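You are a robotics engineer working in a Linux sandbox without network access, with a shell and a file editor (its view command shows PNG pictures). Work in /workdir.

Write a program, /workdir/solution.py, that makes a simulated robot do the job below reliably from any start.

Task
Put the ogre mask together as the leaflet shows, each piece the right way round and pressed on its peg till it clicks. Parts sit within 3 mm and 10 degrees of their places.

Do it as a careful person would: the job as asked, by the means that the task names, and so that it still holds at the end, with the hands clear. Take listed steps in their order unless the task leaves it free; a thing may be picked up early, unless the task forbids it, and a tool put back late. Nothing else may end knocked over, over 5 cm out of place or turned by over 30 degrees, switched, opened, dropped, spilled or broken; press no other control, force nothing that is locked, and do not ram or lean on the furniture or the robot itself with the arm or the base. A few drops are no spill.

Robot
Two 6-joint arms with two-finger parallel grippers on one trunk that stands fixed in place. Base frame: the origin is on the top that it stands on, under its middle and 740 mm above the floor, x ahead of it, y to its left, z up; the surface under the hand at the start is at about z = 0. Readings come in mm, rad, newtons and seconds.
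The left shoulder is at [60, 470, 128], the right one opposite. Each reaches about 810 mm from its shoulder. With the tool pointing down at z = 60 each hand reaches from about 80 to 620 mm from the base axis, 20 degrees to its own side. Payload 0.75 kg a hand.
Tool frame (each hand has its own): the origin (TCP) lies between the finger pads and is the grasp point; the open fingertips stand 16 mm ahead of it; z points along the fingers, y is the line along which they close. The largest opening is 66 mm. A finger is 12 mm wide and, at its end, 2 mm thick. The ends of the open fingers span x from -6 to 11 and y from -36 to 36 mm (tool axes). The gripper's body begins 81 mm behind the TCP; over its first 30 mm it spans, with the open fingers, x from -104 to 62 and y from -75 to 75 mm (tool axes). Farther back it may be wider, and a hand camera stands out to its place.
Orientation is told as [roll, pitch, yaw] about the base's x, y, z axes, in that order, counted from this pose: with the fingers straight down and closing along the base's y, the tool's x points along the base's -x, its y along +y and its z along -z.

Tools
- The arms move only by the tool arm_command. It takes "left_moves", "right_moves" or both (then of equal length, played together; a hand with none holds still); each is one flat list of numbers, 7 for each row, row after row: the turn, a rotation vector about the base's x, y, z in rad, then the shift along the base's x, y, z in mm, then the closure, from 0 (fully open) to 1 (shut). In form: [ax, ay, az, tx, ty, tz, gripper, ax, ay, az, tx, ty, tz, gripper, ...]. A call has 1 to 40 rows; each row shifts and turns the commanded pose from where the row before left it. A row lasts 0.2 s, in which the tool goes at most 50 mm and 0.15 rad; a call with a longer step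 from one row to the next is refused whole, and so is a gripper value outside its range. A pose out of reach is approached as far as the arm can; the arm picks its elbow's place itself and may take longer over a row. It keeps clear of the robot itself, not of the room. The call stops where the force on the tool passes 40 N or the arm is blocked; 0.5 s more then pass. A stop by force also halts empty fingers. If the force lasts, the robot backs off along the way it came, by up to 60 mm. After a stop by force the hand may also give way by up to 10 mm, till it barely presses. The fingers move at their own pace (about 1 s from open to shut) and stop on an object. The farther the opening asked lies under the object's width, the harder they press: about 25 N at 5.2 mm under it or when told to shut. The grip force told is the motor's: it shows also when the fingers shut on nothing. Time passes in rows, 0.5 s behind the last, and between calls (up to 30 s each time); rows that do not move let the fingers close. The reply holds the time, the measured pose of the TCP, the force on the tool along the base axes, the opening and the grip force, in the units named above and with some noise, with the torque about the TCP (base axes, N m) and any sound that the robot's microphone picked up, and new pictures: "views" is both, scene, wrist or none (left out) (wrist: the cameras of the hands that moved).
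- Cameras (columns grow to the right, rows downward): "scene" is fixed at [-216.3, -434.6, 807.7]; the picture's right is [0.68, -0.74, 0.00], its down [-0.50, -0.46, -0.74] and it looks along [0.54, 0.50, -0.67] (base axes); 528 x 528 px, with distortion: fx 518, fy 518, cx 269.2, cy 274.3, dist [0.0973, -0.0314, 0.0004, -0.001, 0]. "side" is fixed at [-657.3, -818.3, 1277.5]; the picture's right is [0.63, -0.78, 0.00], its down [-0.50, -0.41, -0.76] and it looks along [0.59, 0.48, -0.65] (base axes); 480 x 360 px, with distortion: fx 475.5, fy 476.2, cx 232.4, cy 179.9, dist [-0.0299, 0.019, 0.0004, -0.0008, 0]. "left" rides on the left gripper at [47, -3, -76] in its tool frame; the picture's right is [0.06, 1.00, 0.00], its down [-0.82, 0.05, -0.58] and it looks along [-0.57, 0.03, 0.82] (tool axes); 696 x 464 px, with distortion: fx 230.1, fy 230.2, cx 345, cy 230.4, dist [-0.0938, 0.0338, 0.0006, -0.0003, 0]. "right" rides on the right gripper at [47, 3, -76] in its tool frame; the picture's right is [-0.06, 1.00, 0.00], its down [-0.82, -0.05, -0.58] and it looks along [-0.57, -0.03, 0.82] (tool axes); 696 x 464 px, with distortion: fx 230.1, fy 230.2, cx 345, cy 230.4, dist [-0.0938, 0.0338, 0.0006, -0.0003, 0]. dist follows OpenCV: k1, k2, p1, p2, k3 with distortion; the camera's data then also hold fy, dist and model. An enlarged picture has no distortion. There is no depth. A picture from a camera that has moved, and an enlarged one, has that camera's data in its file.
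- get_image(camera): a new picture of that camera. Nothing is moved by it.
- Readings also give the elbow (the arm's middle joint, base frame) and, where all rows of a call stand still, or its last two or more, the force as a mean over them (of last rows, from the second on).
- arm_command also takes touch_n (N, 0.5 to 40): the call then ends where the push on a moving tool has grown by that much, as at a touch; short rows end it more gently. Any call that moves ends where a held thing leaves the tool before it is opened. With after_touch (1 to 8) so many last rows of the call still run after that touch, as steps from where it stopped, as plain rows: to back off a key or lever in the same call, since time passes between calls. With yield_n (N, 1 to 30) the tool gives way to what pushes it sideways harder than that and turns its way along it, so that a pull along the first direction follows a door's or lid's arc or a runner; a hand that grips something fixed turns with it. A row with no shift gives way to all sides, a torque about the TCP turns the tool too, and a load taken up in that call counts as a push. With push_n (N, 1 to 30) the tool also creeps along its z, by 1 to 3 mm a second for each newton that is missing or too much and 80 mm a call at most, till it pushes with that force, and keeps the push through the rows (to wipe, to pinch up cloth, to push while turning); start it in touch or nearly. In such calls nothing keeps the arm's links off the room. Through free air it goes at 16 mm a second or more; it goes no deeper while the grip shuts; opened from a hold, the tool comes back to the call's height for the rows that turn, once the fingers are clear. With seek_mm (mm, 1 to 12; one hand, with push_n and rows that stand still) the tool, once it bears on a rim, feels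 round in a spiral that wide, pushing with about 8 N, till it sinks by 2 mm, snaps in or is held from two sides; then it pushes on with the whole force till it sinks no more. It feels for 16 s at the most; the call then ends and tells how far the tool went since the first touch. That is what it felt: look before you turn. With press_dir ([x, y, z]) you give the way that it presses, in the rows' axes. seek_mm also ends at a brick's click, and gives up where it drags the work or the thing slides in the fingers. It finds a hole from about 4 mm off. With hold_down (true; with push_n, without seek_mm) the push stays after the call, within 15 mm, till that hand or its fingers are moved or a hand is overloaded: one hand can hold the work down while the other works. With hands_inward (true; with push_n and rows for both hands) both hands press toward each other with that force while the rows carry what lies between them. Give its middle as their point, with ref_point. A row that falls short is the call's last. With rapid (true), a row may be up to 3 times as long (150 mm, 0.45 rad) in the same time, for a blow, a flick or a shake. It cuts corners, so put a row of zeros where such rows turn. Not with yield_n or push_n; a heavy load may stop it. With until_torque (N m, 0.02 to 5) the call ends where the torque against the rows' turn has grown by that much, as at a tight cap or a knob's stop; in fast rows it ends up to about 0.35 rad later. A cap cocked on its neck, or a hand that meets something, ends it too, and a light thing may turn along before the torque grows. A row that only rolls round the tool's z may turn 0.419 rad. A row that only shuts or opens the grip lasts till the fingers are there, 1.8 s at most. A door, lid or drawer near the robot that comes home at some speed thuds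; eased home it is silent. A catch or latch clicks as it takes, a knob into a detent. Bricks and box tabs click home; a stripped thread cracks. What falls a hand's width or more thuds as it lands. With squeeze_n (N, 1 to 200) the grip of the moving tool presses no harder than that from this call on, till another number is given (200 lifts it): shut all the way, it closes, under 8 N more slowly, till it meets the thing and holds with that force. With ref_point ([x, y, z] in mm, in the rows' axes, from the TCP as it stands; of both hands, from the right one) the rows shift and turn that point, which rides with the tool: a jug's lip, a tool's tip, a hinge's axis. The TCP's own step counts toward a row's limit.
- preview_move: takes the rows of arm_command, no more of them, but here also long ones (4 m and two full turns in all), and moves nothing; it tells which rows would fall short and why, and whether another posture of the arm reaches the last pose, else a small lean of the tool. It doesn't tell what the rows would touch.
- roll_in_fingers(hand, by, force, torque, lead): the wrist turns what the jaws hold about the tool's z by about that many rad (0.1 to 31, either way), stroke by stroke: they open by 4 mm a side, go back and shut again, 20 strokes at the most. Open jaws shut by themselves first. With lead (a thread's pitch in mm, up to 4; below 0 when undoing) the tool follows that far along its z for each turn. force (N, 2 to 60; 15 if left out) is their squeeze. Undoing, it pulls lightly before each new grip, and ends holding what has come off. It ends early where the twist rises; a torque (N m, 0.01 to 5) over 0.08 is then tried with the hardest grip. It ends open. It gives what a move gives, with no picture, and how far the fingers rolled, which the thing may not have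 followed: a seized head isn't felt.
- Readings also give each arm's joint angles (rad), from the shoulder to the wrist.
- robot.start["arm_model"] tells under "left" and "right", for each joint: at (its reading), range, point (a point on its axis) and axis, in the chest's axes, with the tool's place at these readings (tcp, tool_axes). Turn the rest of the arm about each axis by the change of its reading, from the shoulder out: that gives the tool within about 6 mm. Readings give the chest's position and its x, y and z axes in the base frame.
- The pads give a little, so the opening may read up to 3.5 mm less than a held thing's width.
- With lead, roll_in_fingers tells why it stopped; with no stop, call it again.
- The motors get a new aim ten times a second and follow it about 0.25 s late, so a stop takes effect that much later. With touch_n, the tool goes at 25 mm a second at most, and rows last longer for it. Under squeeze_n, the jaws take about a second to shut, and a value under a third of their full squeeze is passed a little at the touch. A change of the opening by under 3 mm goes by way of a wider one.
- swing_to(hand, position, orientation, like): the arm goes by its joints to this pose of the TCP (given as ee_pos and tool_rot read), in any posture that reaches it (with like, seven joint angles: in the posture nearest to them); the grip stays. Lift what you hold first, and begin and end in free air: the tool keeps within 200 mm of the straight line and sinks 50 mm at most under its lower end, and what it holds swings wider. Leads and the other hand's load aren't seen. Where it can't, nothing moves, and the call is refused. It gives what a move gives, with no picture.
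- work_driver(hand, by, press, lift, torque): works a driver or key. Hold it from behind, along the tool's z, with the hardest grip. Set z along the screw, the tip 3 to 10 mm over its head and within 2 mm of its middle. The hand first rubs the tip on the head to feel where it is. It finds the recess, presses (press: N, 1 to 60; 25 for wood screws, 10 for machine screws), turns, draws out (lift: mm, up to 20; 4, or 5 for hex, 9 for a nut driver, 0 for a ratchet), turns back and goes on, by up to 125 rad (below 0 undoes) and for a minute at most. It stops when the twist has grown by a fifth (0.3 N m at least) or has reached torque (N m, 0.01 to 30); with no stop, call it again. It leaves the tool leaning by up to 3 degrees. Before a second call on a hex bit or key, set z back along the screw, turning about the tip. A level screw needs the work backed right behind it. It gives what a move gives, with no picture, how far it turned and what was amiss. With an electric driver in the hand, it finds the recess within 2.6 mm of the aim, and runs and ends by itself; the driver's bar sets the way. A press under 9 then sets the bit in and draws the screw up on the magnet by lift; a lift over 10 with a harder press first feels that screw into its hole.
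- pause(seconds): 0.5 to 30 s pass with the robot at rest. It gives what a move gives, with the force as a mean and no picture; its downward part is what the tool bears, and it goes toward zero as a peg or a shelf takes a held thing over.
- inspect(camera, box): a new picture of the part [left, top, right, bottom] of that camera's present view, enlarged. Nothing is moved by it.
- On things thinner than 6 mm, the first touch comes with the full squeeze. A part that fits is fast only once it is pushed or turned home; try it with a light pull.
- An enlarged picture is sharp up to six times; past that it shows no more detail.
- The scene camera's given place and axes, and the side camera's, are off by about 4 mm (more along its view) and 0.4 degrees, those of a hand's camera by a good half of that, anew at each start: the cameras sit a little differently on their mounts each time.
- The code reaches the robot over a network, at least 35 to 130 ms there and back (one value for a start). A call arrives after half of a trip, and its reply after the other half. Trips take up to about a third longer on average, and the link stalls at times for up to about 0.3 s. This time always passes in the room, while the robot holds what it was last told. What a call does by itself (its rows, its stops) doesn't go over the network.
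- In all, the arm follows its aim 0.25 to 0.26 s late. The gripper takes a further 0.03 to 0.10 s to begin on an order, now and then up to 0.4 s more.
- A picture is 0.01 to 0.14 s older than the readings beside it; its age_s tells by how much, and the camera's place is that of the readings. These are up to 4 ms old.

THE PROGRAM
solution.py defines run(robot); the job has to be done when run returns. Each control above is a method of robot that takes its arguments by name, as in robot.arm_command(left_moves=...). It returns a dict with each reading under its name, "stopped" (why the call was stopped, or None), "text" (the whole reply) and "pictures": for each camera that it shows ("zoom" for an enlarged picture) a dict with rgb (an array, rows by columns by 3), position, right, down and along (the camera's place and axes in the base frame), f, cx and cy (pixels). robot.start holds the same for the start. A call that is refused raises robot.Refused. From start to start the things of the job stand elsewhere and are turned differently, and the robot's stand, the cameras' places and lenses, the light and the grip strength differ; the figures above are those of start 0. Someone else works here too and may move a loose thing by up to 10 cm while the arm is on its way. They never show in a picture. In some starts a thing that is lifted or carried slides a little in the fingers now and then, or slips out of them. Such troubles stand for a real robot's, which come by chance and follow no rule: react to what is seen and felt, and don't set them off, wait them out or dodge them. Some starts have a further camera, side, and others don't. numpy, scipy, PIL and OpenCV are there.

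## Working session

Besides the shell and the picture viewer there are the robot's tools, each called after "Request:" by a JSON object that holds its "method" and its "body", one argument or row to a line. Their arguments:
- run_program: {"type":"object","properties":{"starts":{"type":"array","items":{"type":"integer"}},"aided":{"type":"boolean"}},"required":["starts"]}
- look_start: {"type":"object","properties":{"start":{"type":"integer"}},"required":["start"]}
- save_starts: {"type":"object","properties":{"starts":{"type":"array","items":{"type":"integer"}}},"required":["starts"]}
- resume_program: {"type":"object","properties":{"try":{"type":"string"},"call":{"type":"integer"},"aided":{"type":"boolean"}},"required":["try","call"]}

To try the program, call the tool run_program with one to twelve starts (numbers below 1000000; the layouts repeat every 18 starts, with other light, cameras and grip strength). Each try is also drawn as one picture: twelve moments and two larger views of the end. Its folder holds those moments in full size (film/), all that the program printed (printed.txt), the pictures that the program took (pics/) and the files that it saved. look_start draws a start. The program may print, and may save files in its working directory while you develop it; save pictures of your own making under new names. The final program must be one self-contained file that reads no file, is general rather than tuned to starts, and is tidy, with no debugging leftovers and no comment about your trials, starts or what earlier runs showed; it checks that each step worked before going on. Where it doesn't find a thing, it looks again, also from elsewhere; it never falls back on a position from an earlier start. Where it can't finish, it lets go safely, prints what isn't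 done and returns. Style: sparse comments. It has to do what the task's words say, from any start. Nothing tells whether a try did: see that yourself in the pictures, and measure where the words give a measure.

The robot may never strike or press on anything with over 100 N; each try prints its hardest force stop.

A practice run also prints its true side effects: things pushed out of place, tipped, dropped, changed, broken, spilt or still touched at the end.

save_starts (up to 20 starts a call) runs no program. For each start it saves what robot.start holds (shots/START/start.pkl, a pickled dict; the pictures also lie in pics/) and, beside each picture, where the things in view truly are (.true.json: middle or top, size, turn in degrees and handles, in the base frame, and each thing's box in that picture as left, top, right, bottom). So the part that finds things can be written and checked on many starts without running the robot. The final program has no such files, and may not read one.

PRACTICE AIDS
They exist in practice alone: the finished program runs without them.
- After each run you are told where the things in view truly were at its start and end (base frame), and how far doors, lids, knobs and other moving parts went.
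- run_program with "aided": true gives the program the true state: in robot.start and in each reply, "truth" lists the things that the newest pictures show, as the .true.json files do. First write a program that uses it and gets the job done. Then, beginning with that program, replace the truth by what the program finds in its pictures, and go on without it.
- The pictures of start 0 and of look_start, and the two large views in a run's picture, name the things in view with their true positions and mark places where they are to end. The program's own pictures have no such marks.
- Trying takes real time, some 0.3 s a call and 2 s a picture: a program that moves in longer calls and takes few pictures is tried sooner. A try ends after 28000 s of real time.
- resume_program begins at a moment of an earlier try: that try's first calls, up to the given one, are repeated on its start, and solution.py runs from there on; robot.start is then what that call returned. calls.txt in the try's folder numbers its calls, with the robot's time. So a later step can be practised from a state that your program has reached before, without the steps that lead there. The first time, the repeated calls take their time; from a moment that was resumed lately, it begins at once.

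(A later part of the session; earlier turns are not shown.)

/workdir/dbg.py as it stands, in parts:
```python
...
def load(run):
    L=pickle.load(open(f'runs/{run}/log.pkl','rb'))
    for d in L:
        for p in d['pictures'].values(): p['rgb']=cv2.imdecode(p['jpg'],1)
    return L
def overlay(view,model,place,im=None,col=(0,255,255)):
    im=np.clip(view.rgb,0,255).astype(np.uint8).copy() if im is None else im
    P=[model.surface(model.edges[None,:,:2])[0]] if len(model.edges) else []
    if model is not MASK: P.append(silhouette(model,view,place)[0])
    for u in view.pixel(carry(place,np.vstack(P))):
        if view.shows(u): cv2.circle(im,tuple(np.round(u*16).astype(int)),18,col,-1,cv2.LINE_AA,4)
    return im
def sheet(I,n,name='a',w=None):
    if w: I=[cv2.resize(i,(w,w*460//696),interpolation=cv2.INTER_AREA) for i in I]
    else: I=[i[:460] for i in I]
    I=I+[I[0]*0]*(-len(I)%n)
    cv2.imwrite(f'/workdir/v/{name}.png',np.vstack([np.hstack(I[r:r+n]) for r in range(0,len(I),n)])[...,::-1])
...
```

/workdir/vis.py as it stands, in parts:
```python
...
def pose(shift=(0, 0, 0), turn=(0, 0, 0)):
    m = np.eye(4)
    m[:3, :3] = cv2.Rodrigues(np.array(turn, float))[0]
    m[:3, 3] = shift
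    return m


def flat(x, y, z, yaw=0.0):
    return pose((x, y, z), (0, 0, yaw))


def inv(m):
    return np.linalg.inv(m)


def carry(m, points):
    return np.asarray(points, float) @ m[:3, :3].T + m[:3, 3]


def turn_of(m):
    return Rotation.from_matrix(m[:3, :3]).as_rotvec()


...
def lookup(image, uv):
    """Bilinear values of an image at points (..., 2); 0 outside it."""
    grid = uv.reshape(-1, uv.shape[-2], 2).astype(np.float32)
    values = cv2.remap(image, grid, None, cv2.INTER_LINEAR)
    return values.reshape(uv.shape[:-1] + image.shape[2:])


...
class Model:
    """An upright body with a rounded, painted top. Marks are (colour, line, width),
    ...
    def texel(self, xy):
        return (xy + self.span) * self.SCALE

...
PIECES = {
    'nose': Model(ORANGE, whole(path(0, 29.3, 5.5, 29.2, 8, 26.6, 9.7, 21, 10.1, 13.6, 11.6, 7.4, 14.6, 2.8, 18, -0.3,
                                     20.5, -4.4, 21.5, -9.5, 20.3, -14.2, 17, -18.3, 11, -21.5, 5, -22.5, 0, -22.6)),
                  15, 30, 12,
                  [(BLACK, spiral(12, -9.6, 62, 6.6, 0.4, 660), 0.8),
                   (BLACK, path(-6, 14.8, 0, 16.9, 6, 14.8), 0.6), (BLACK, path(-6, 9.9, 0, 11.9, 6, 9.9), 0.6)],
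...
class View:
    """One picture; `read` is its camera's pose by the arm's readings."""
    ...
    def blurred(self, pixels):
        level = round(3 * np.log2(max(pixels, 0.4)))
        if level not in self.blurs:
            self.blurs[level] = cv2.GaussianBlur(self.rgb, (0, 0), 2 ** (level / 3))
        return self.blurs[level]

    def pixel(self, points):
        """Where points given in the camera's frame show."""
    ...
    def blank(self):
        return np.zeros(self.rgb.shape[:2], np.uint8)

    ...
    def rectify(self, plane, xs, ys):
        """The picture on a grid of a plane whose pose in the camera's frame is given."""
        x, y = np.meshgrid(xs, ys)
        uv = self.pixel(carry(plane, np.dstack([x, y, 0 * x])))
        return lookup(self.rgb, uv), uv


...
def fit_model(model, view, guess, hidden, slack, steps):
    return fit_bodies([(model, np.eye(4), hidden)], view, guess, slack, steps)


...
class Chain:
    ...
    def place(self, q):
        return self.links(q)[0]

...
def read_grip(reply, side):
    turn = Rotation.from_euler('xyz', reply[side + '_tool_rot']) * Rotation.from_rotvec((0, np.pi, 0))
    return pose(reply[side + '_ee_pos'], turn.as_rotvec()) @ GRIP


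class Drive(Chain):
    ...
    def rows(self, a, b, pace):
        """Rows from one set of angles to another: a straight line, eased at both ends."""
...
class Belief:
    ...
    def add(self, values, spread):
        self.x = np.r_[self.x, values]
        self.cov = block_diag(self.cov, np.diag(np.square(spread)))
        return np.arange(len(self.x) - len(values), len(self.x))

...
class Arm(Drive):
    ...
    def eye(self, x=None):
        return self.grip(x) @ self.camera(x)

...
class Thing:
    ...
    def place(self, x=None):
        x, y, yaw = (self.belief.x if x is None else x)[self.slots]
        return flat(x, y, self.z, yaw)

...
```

View /workdir/v/a.png

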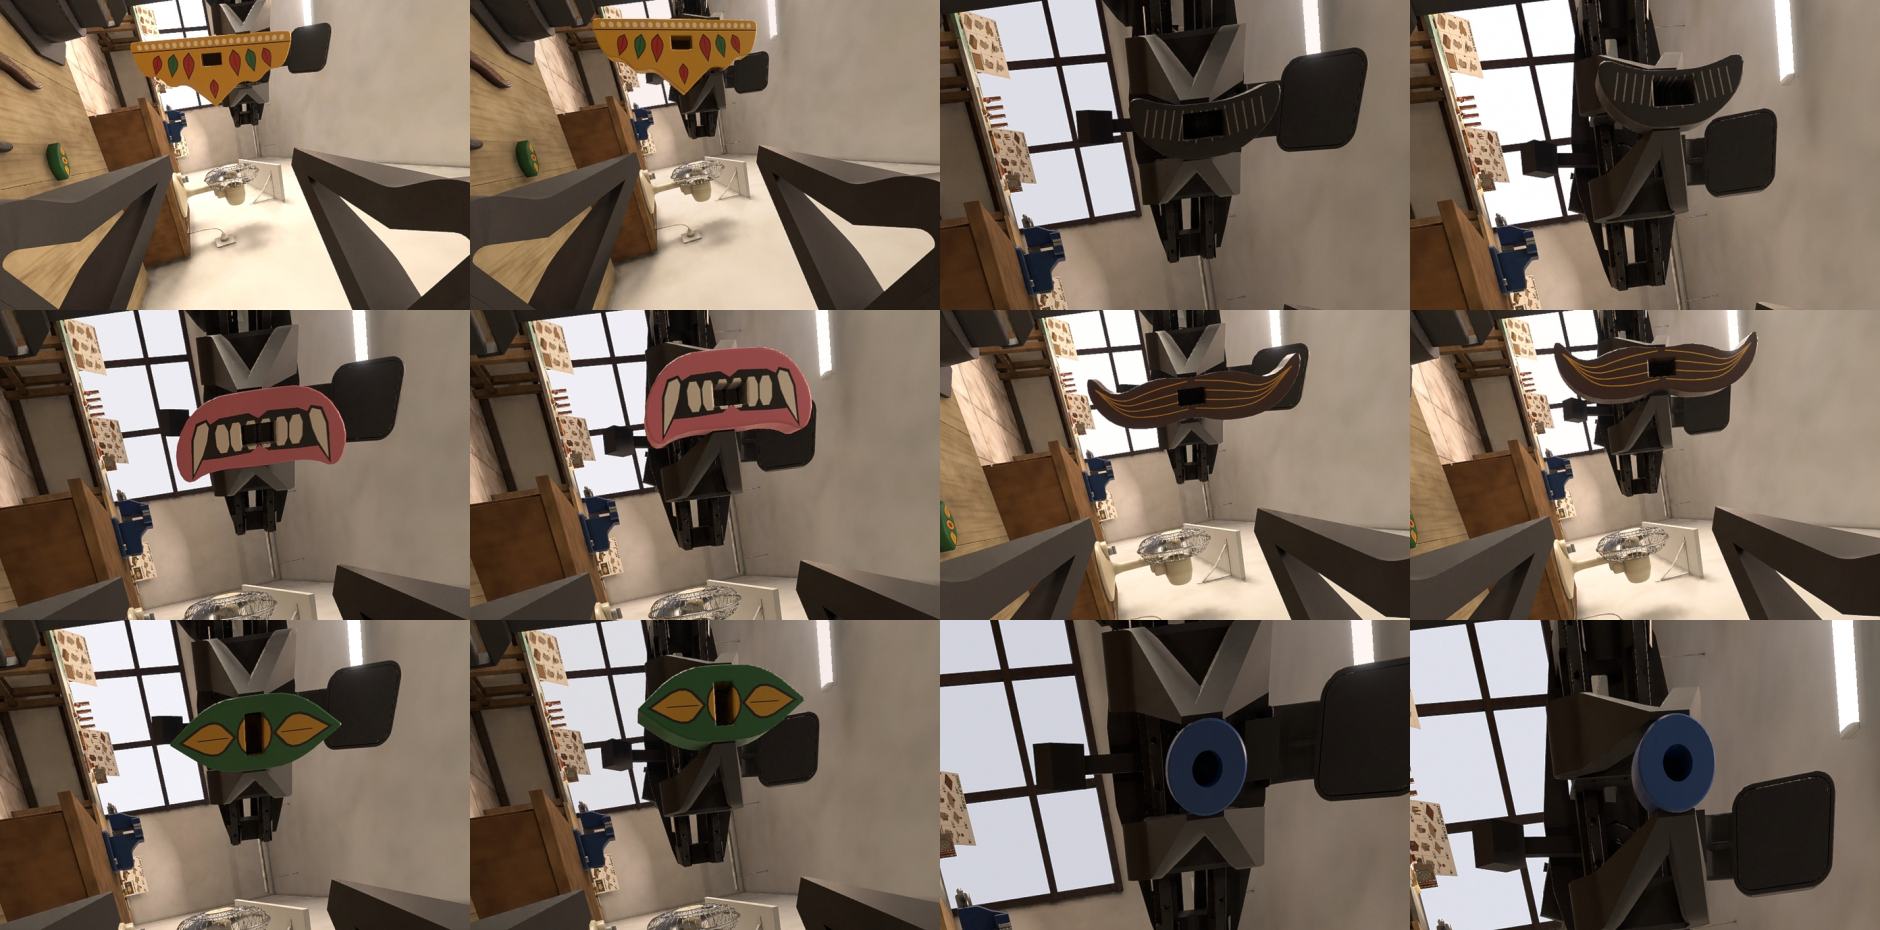

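View /workdir/v/b.png

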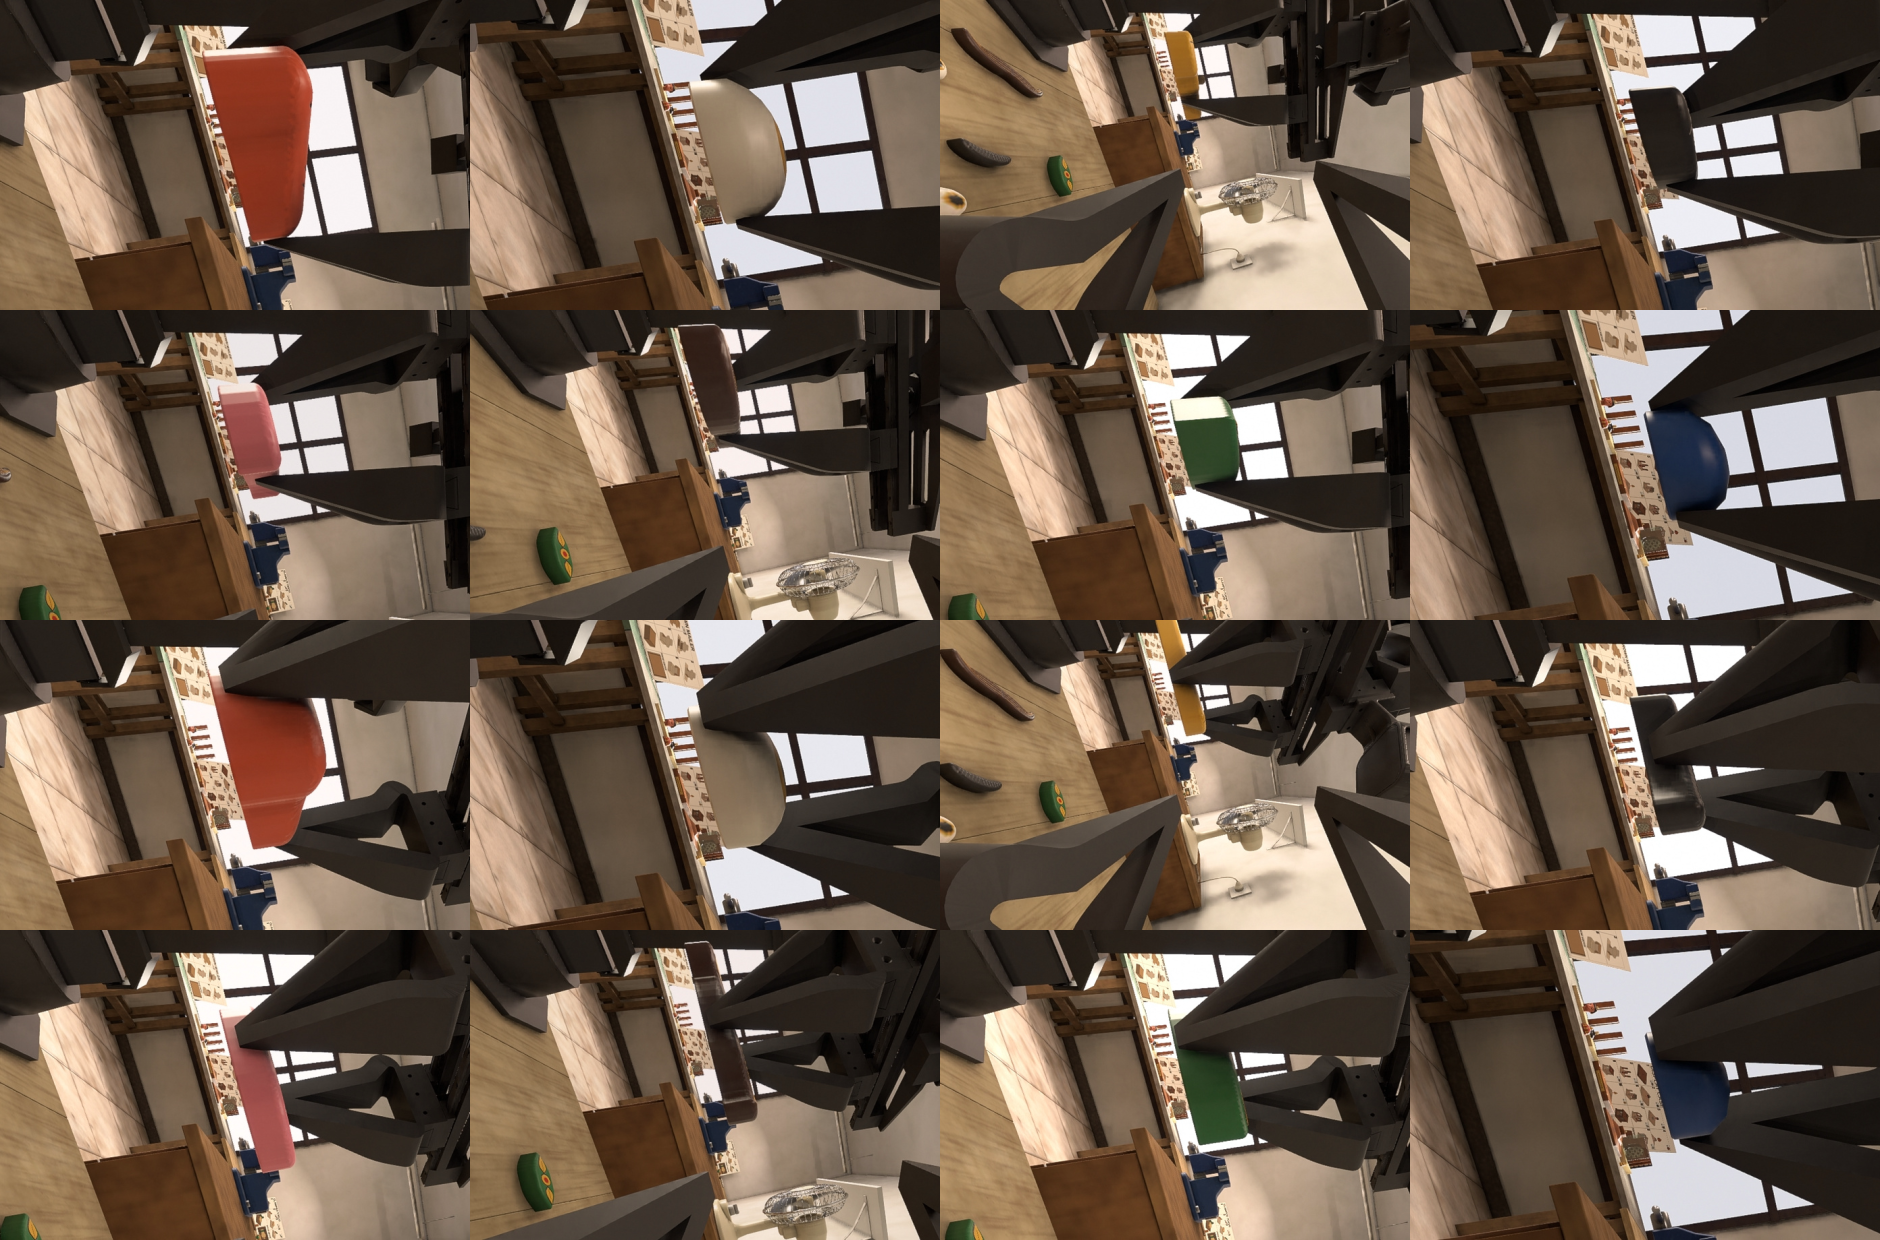

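```bash
cd /workdir; python3 - <<'E'
import json,glob
seen={}
for f in glob.glob('shots/*/pics/*.true.json'):
    for t in json.load(open(f))['things']:
        if 'size' in t: seen.setdefault(t['name'],set()).add(tuple(t['size']))
for k,v in seen.items(): print(k,list(v)[:4])
E
cat > u1.py <<'E'
from dbg import *
from scipy.optimize import least_squares
L=load('013_start10')
hint={'nose':[(385,180),(388,120)],'eye':[(398,225),(400,195)],'diadem':[(313,87),(313,63)],'eyebrow':[(390,184),(396,137)],'mouth':[(386,182),(382,122)],'moustache':[(373,128),(373,86)],'ear ornament':[(378,168),(376,123)],'jewel':[(396,219),(395,212)]}
out={}; I=[]
for name,m in PIECES.items():
    D=[d for d in L if d['tag']=='under '+name and 'zoom' in d['pictures']]
    fm=Model(m.colour,m.outline,0.01,0.02,1,m.marks); out[name]=[]
    for d,h in zip(D,hint[name]):
        v=View(d['pictures']['zoom']); G=inv(v.read)@read_grip(d,'left'); best=None
        for yaw in (0,np.pi):
          for k in (.9,1,1.1):
            g=G@flat(0,0,-5,yaw+np.pi/2*(name=='ear ornament'))@pose(turn=(0,np.pi,0)); ray=np.r_[(np.array(h)-v.centre)/v.f,1]; g[:3,3]=ray*g[2,3]*k
            f=fit_model(fm,v,g,v.blank(),[5,5,10,.08,.08,.1],[(1.2,5),(.8,5),(.5,4),(.3,3)])
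            if best is None or f.share>best.share: best=f
        print(name,round(best.share,2),best.place[:3,3],np.degrees(turn_of(inv(G)@best.place@pose(turn=(0,np.pi,0)))))
        out[name].append((d['pictures']['zoom'],best.place)); I.append(overlay(v,fm,best.place)[:340,160:600])
pickle.dump(out,open('under.pkl','wb'))
sheet(I,4)
E
python3 u1.py
```

```text
ogre mask [(222.0, 222.0, 38.0)]
carved nose [(43.0, 52.0, 30.0)]
round eye [(30.0, 30.0, 19.0)]
gilt diadem [(114.0, 45.0, 23.0)]
eyebrow [(51.0, 19.0, 15.0)]
fanged mouth [(74.0, 29.0, 15.0)]
moustache [(108.0, 25.0, 15.0)]
ear ornament [(26.0, 72.0, 20.0)]
brow jewel [(20.0, 20.0, 16.0)]
leaflet [(420.0, 193.0, 265.0)]
desk fan [(268.0, 220.0, 399.0)]
enamel tin [(55.0, 55.0, 52.0)]Traceback (most recent call last):
  File "/workdir/u1.py", line 10, in <module>
    v=View(d['pictures']['zoom']); G=inv(v.read)@read_grip(d,'left'); best=None
                                                 ~~~~~~~~~^^^^^^^^^^
  File "/workdir/vis.py", line 615, in read_grip
    turn = Rotation.from_euler('xyz', reply[side + '_tool_rot']) * Rotation.from_rotvec((0, np.pi, 0))
                                      ~~~~~^^^^^^^^^^^^^^^^^^^^
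KeyError: 'left_tool_rot'
```

View /workdir/v/a.png

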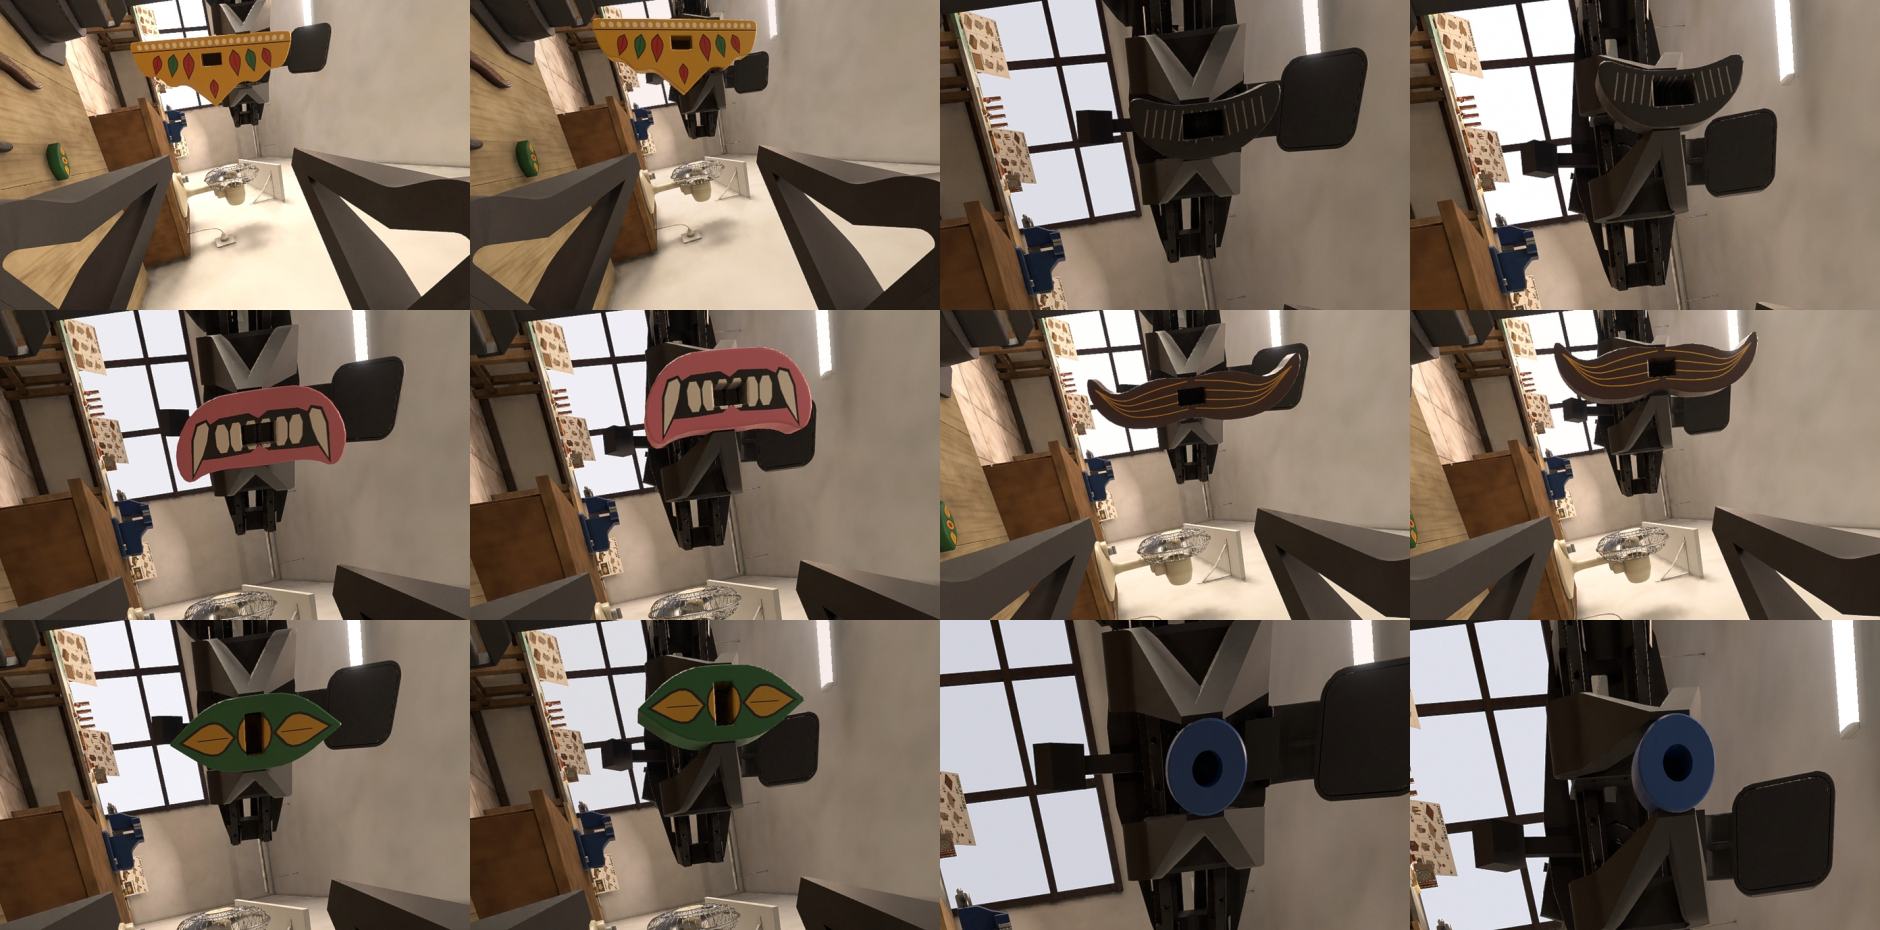

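```bash
cd /workdir; python3 - <<'E'
s=open('dbg.py').read()
s=s.replace("""    for d in L:
        for p in""","""    for i,d in enumerate(L):
        for k,x in L[max(i-1,0)].items():
            if k.startswith(('left_','right_')): d.setdefault(k,x)
        for p in""")
open('dbg.py','w').write(s)
E
python3 u1.py
```

```text
nose 0.62 [ 12.87 -92.26 125.55] [-0.85  1.14 -1.26]
nose 0.63 [  14.71 -101.19  118.03] [-2.18 -5.78 -1.29]
eye 0.76 [ 11.05 -89.97 129.21] [ 0.39  0.27 -0.04]
eye 0.57 [  14.81 -104.03  129.49] [ 1.45 -1.11 -0.  ]
diadem 0.82 [ -14.7  -100.12  133.49] [ 3.62 -0.75  0.87]
diadem 0.79 [ -11.19 -105.4   125.75] [ 2.62 -1.39  0.31]
eyebrow 0.76 [ 17.03 -93.94 129.19] [-0.29 -0.85 -1.81]
eyebrow 0.74 [  15.98 -103.66  126.51] [ 1.12 -1.6  -1.27]
mouth 0.78 [ 12.83 -88.43 132.11] [ 0.22 -0.74 -2.59]
mouth 0.81 [  15.59 -103.14  129.77] [ 1.94  0.73 -2.37]
moustache 0.78 [  9.88 -90.94 127.74] [ -0.83   1.32 178.45]
moustache 0.74 [  16.69 -103.92  124.48] [ -3.35  -2.5  177.63]
ear ornament 0.83 [ 13.94 -93.48 132.12] [ -0.65   0.34 -91.33]
ear ornament 0.84 [  13.61 -104.2   130.02] [  1.1   -0.31 -91.86]
jewel 0.88 [ 16.25 -93.23 128.79] [ 0.12 -0.14  0.3 ]
jewel 1.0 [  13.53 -105.18  132.94] [1.12 0.41 0.12]
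```

View /workdir/v/a.png

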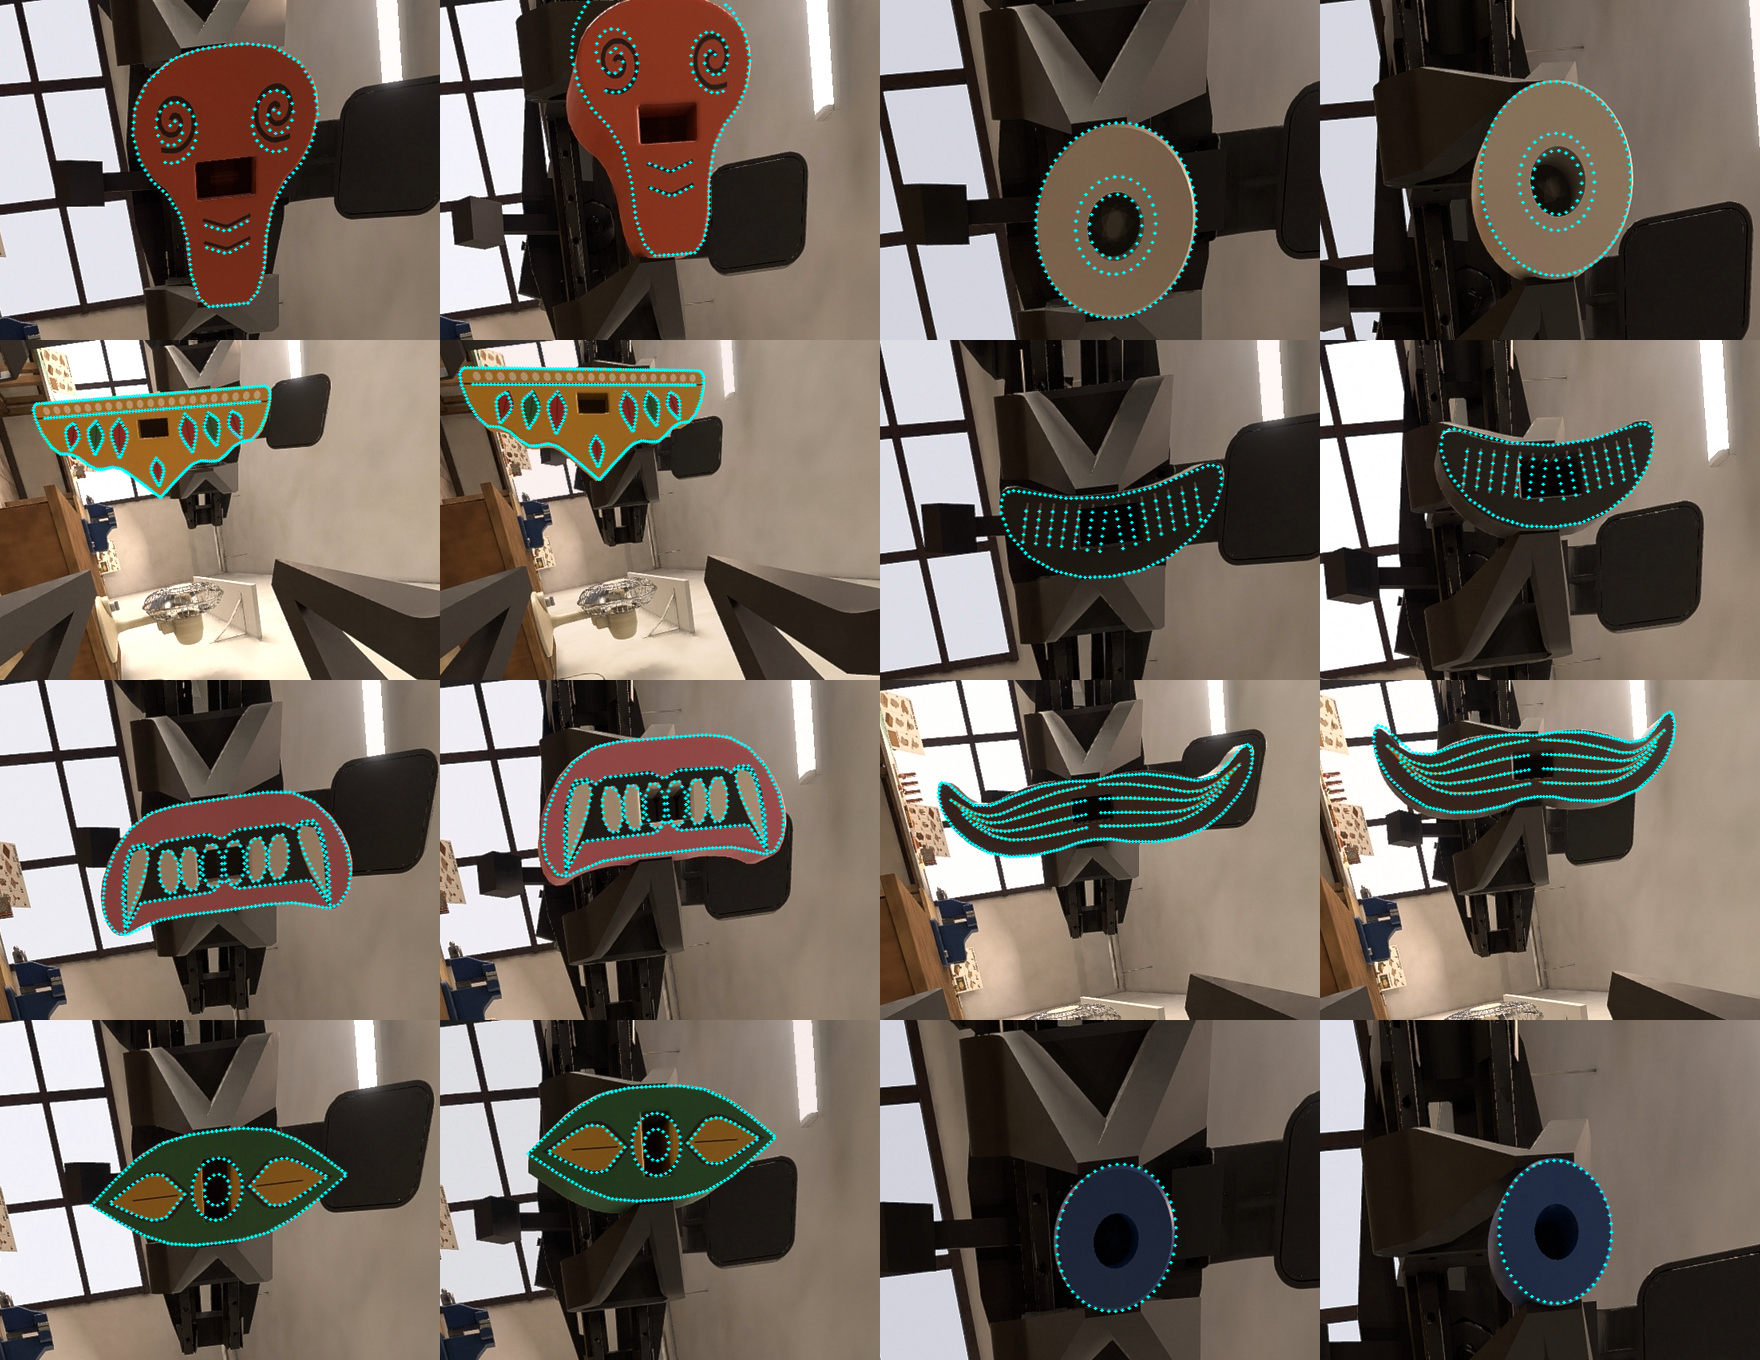

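```bash
cd /workdir; cat > u2.py <<'E'
from dbg import *
from scipy.optimize import least_squares
U=pickle.load(open('under.pkl','rb')); R={}
for name,m in PIECES.items():
    V=[View(p) for p,_ in U[name]]; P=[g for _,g in U[name]]
    lo,hi=m.outline.min(0)-3,m.outline.max(0)+3
    xs=np.arange(-hi[0]//.25,hi[0]//.25+1)*.25; xs=np.arange(-int(hi[0]*4),int(hi[0]*4)+1)*.25; ys=np.arange(int(lo[1]*4),int(hi[1]*4))*.25
    X=np.dstack(np.meshgrid(xs,ys)); W=(lookup(m.depth,m.texel(X))>1.0)&~((abs(X[...,0])<8.3)&(abs(X[...,1])<5.5))
    X3=np.dstack([X,0*X[...,:1]])
    if m.marks and name!='eye':
        def res(x,b):
            A=[np.log(lookup(v.blurred(b*v.f/g[2,3]),v.pixel(carry(g@pose(t[:3],t[3:]*.02),X3)))+15) for v,g,t in zip(V,P,x.reshape(2,6))]
            A=[a-a[W].mean(0) for a in A]; w=W&W[:,::-1]
            return np.r_[(A[0]-A[0][:,::-1])[w][::3].ravel(),(A[1]-A[1][:,::-1])[w][::3].ravel(),(A[0]-A[1])[w][::3].ravel(),x*.05,x[:3]*[0,3,3]]
        x=np.zeros(12)
        for b in (.6,.3):
            jac=lambda x,b: np.array([(res(x+e,b)-res(x-e,b))/.2 for e in np.eye(12)*.1]).T
            x=least_squares(res,x,jac,args=(b,),max_nfev=15).x
        print(name,x); P=[g@pose(t[:3],t[3:]*.02) for g,t in zip(P,x.reshape(2,6))]
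    R[name]=[(p,g) for (p,_),g in zip(U[name],P)]
pickle.dump(R,open('under2.pkl','wb'))
E
python3 u2.py; cat > u3.py <<'E'
from dbg import *
import sys
U=pickle.load(open('under2.pkl','rb')); k=float(sys.argv[2]); rows=[]
for name in sys.argv[1].split(','):
    m=PIECES[name]; lo,hi=np.floor(m.outline.min(0)-3),np.ceil(m.outline.max(0)+3)
    if len(sys.argv)>3: lo[0]=-9
    xs=np.arange(lo[0],hi[0],1/k); ys=np.arange(hi[1],lo[1],-1/k); I=[]
    for p,g in U[name]:
        im=View(p).rectify(g,xs,ys)[0]; im=np.clip(255*(im/np.percentile(im[len(ys)//4:-len(ys)//4,len(xs)//4:-len(xs)//4],99.5))**.75,0,255).astype(np.uint8)
        for x in range(int(lo[0])//5*5,int(hi[0]),5):
            for y in range(int(lo[1])//5*5,int(hi[1]),5): cv2.circle(im,(int(round((x-lo[0])*k)),int(round((hi[1]-y)*k))),2 if x==0 or y==0 else 1,(0,255,255),-1)
        I.append(im)
    rows.append(np.hstack(I)); print(name,lo,hi,im.shape)
w=max(r.shape[1] for r in rows)
cv2.imwrite('v/a.png',np.vstack([np.pad(r,((0,0),(0,w-r.shape[1]),(0,0))) for r in rows])[...,::-1])
E
python3 u3.py nose,eyebrow 16
```

```text
nose [-0.07 -0.23  0.5  -1.44 -1.02 -0.06 -1.69  0.61 -3.04 -5.06  0.88  1.72]
diadem [ 0.01 -0.19 -0.47  1.75  0.29 -0.04 -0.3  -0.96 -1.74  1.08  1.15 -0.47]
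eyebrow [-0.08 -0.1  -0.28 -0.59 -0.36 -0.18 -1.01 -0.98 -3.29  1.44  3.04  0.02]
mouth [ 0.01  0.02 -0.07 -1.24  0.64 -0.1   0.57  0.35  1.84  0.69 -0.3   0.05]
moustache [-0.01 -0.76 -0.41  5.82 -0.3   0.11  0.05  0.12 -3.1  -1.26 -3.29 -0.76]
ear ornament [ 0.08  0.04 -0.03 -0.69  0.3   0.01 -0.28  0.17 -0.37  1.27  0.09 -0.46]
nose [-25. -26.] [25. 33.] (944, 800, 3)
eyebrow [-29. -13.] [29. 13.] (416, 928, 3)
```

View /workdir/v/a.png

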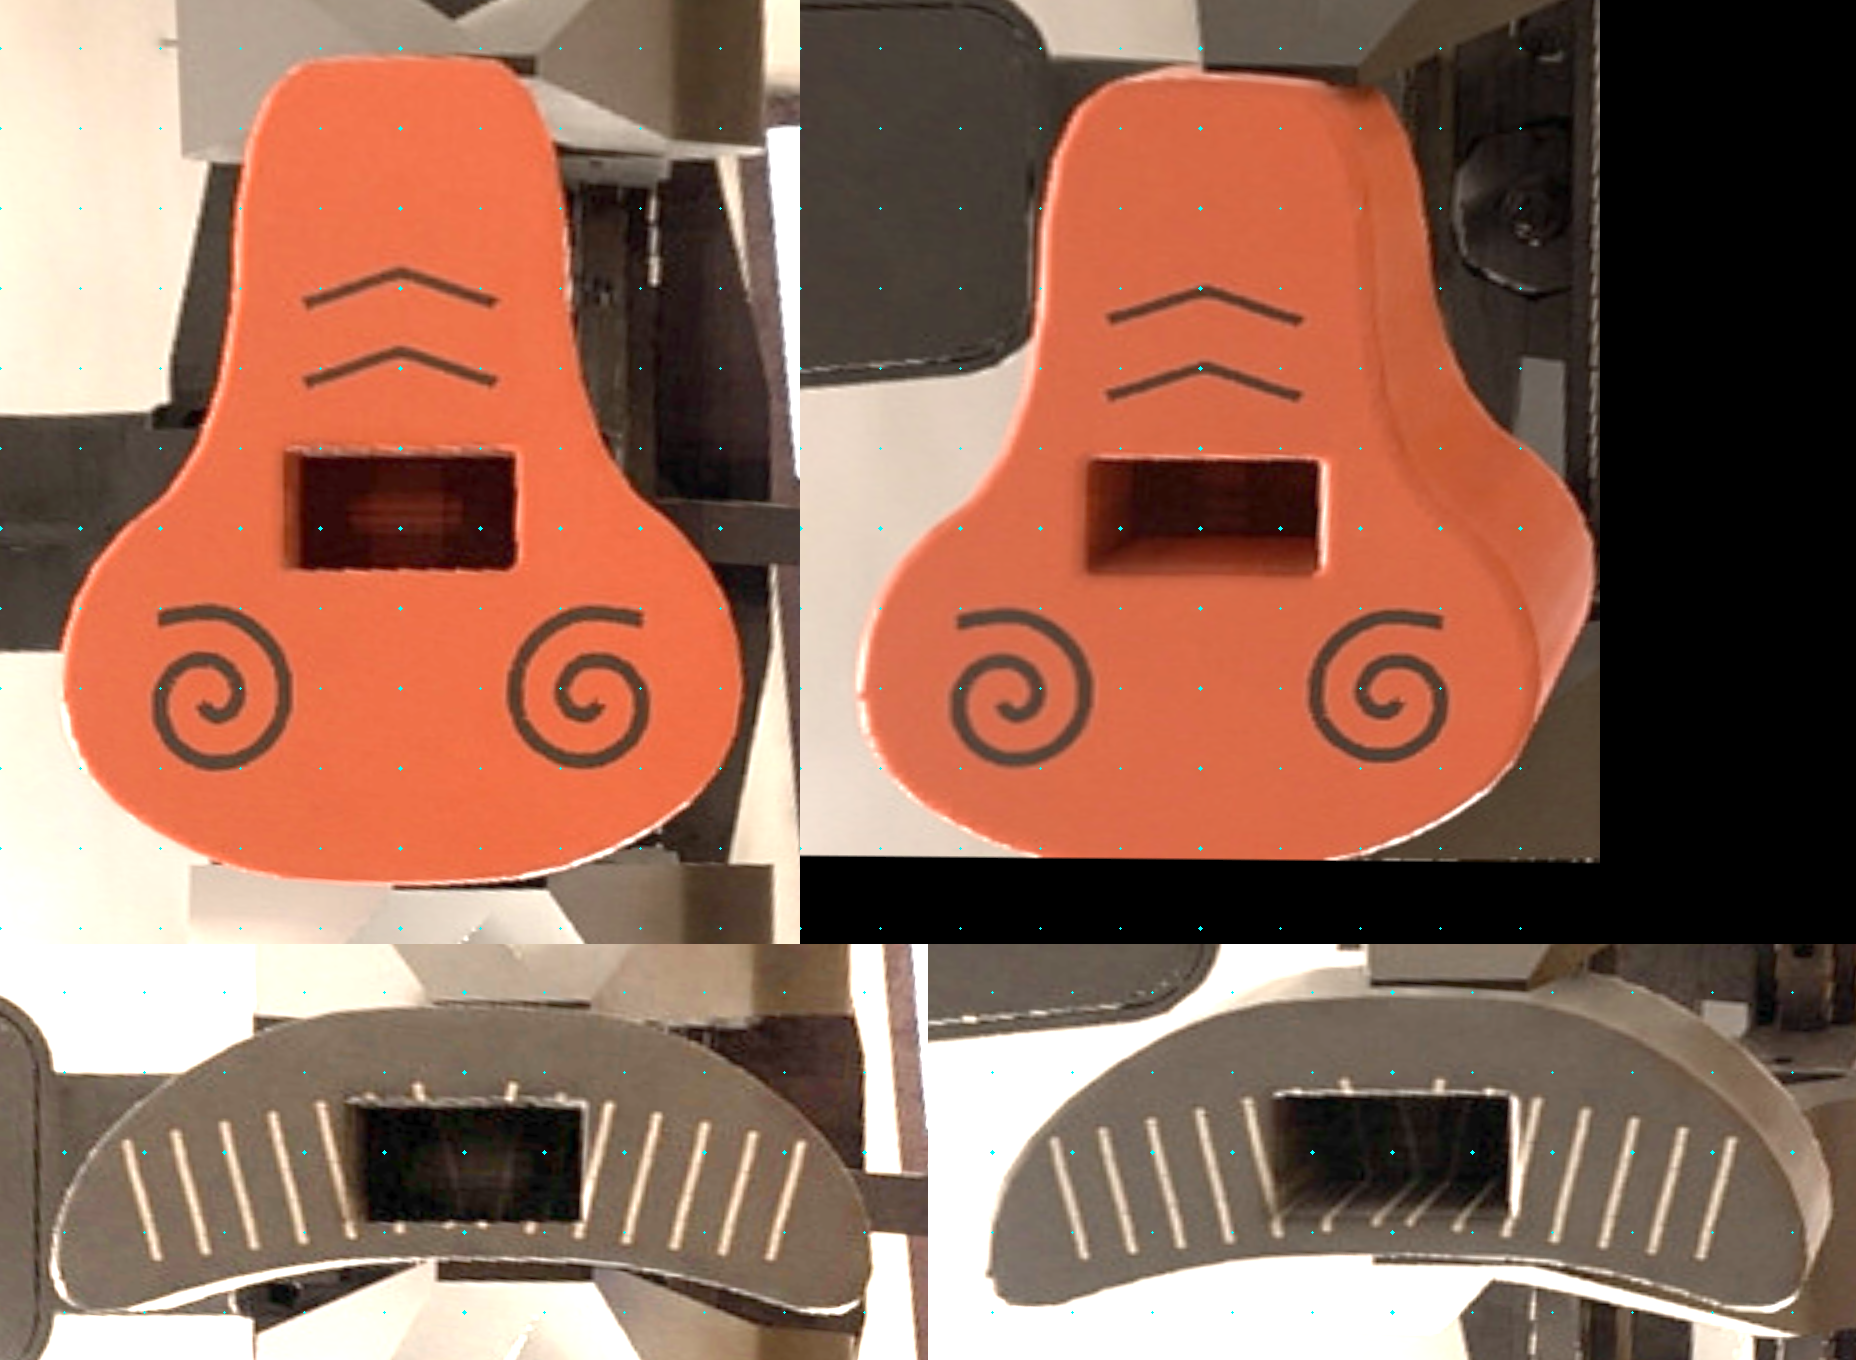

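```bash
cd /workdir; sed -i 's/for p,g in U\[name\]:/for p,g in U[name][:1 if len(sys.argv)>3 else 2]:/; s/    if len(sys.argv)>3: lo\[0\]=-9//' u3.py; python3 u3.py diadem,mouth,moustache 15 1; cp v/a.png v/b.png; python3 u3.py "ear ornament" 15; cp v/a.png v/c.png; python3 u3.py eye,jewel 15; python3 - <<'E'
import cv2,numpy as np
a,c=cv2.imread('/workdir/v/a.png'),cv2.imread('/workdir/v/c.png')
cv2.imwrite('/workdir/v/a.png',np.hstack([c,np.pad(a[:,:540],((0,c.shape[0]-a.shape[0]),(0,0),(0,0)))]))
E
```

```text
diadem [-60. -15.] [60. 37.] (780, 1800, 3)
mouth [-40. -18.] [40. 18.] (540, 1200, 3)
moustache [-57. -16.] [57. 16.] (480, 1710, 3)
ear ornament [-16. -39.] [16. 39.] (1170, 480, 3)
eye [-18. -18.] [18. 18.] (540, 540, 3)
jewel [-13. -13.] [13. 13.] (390, 390, 3)
```

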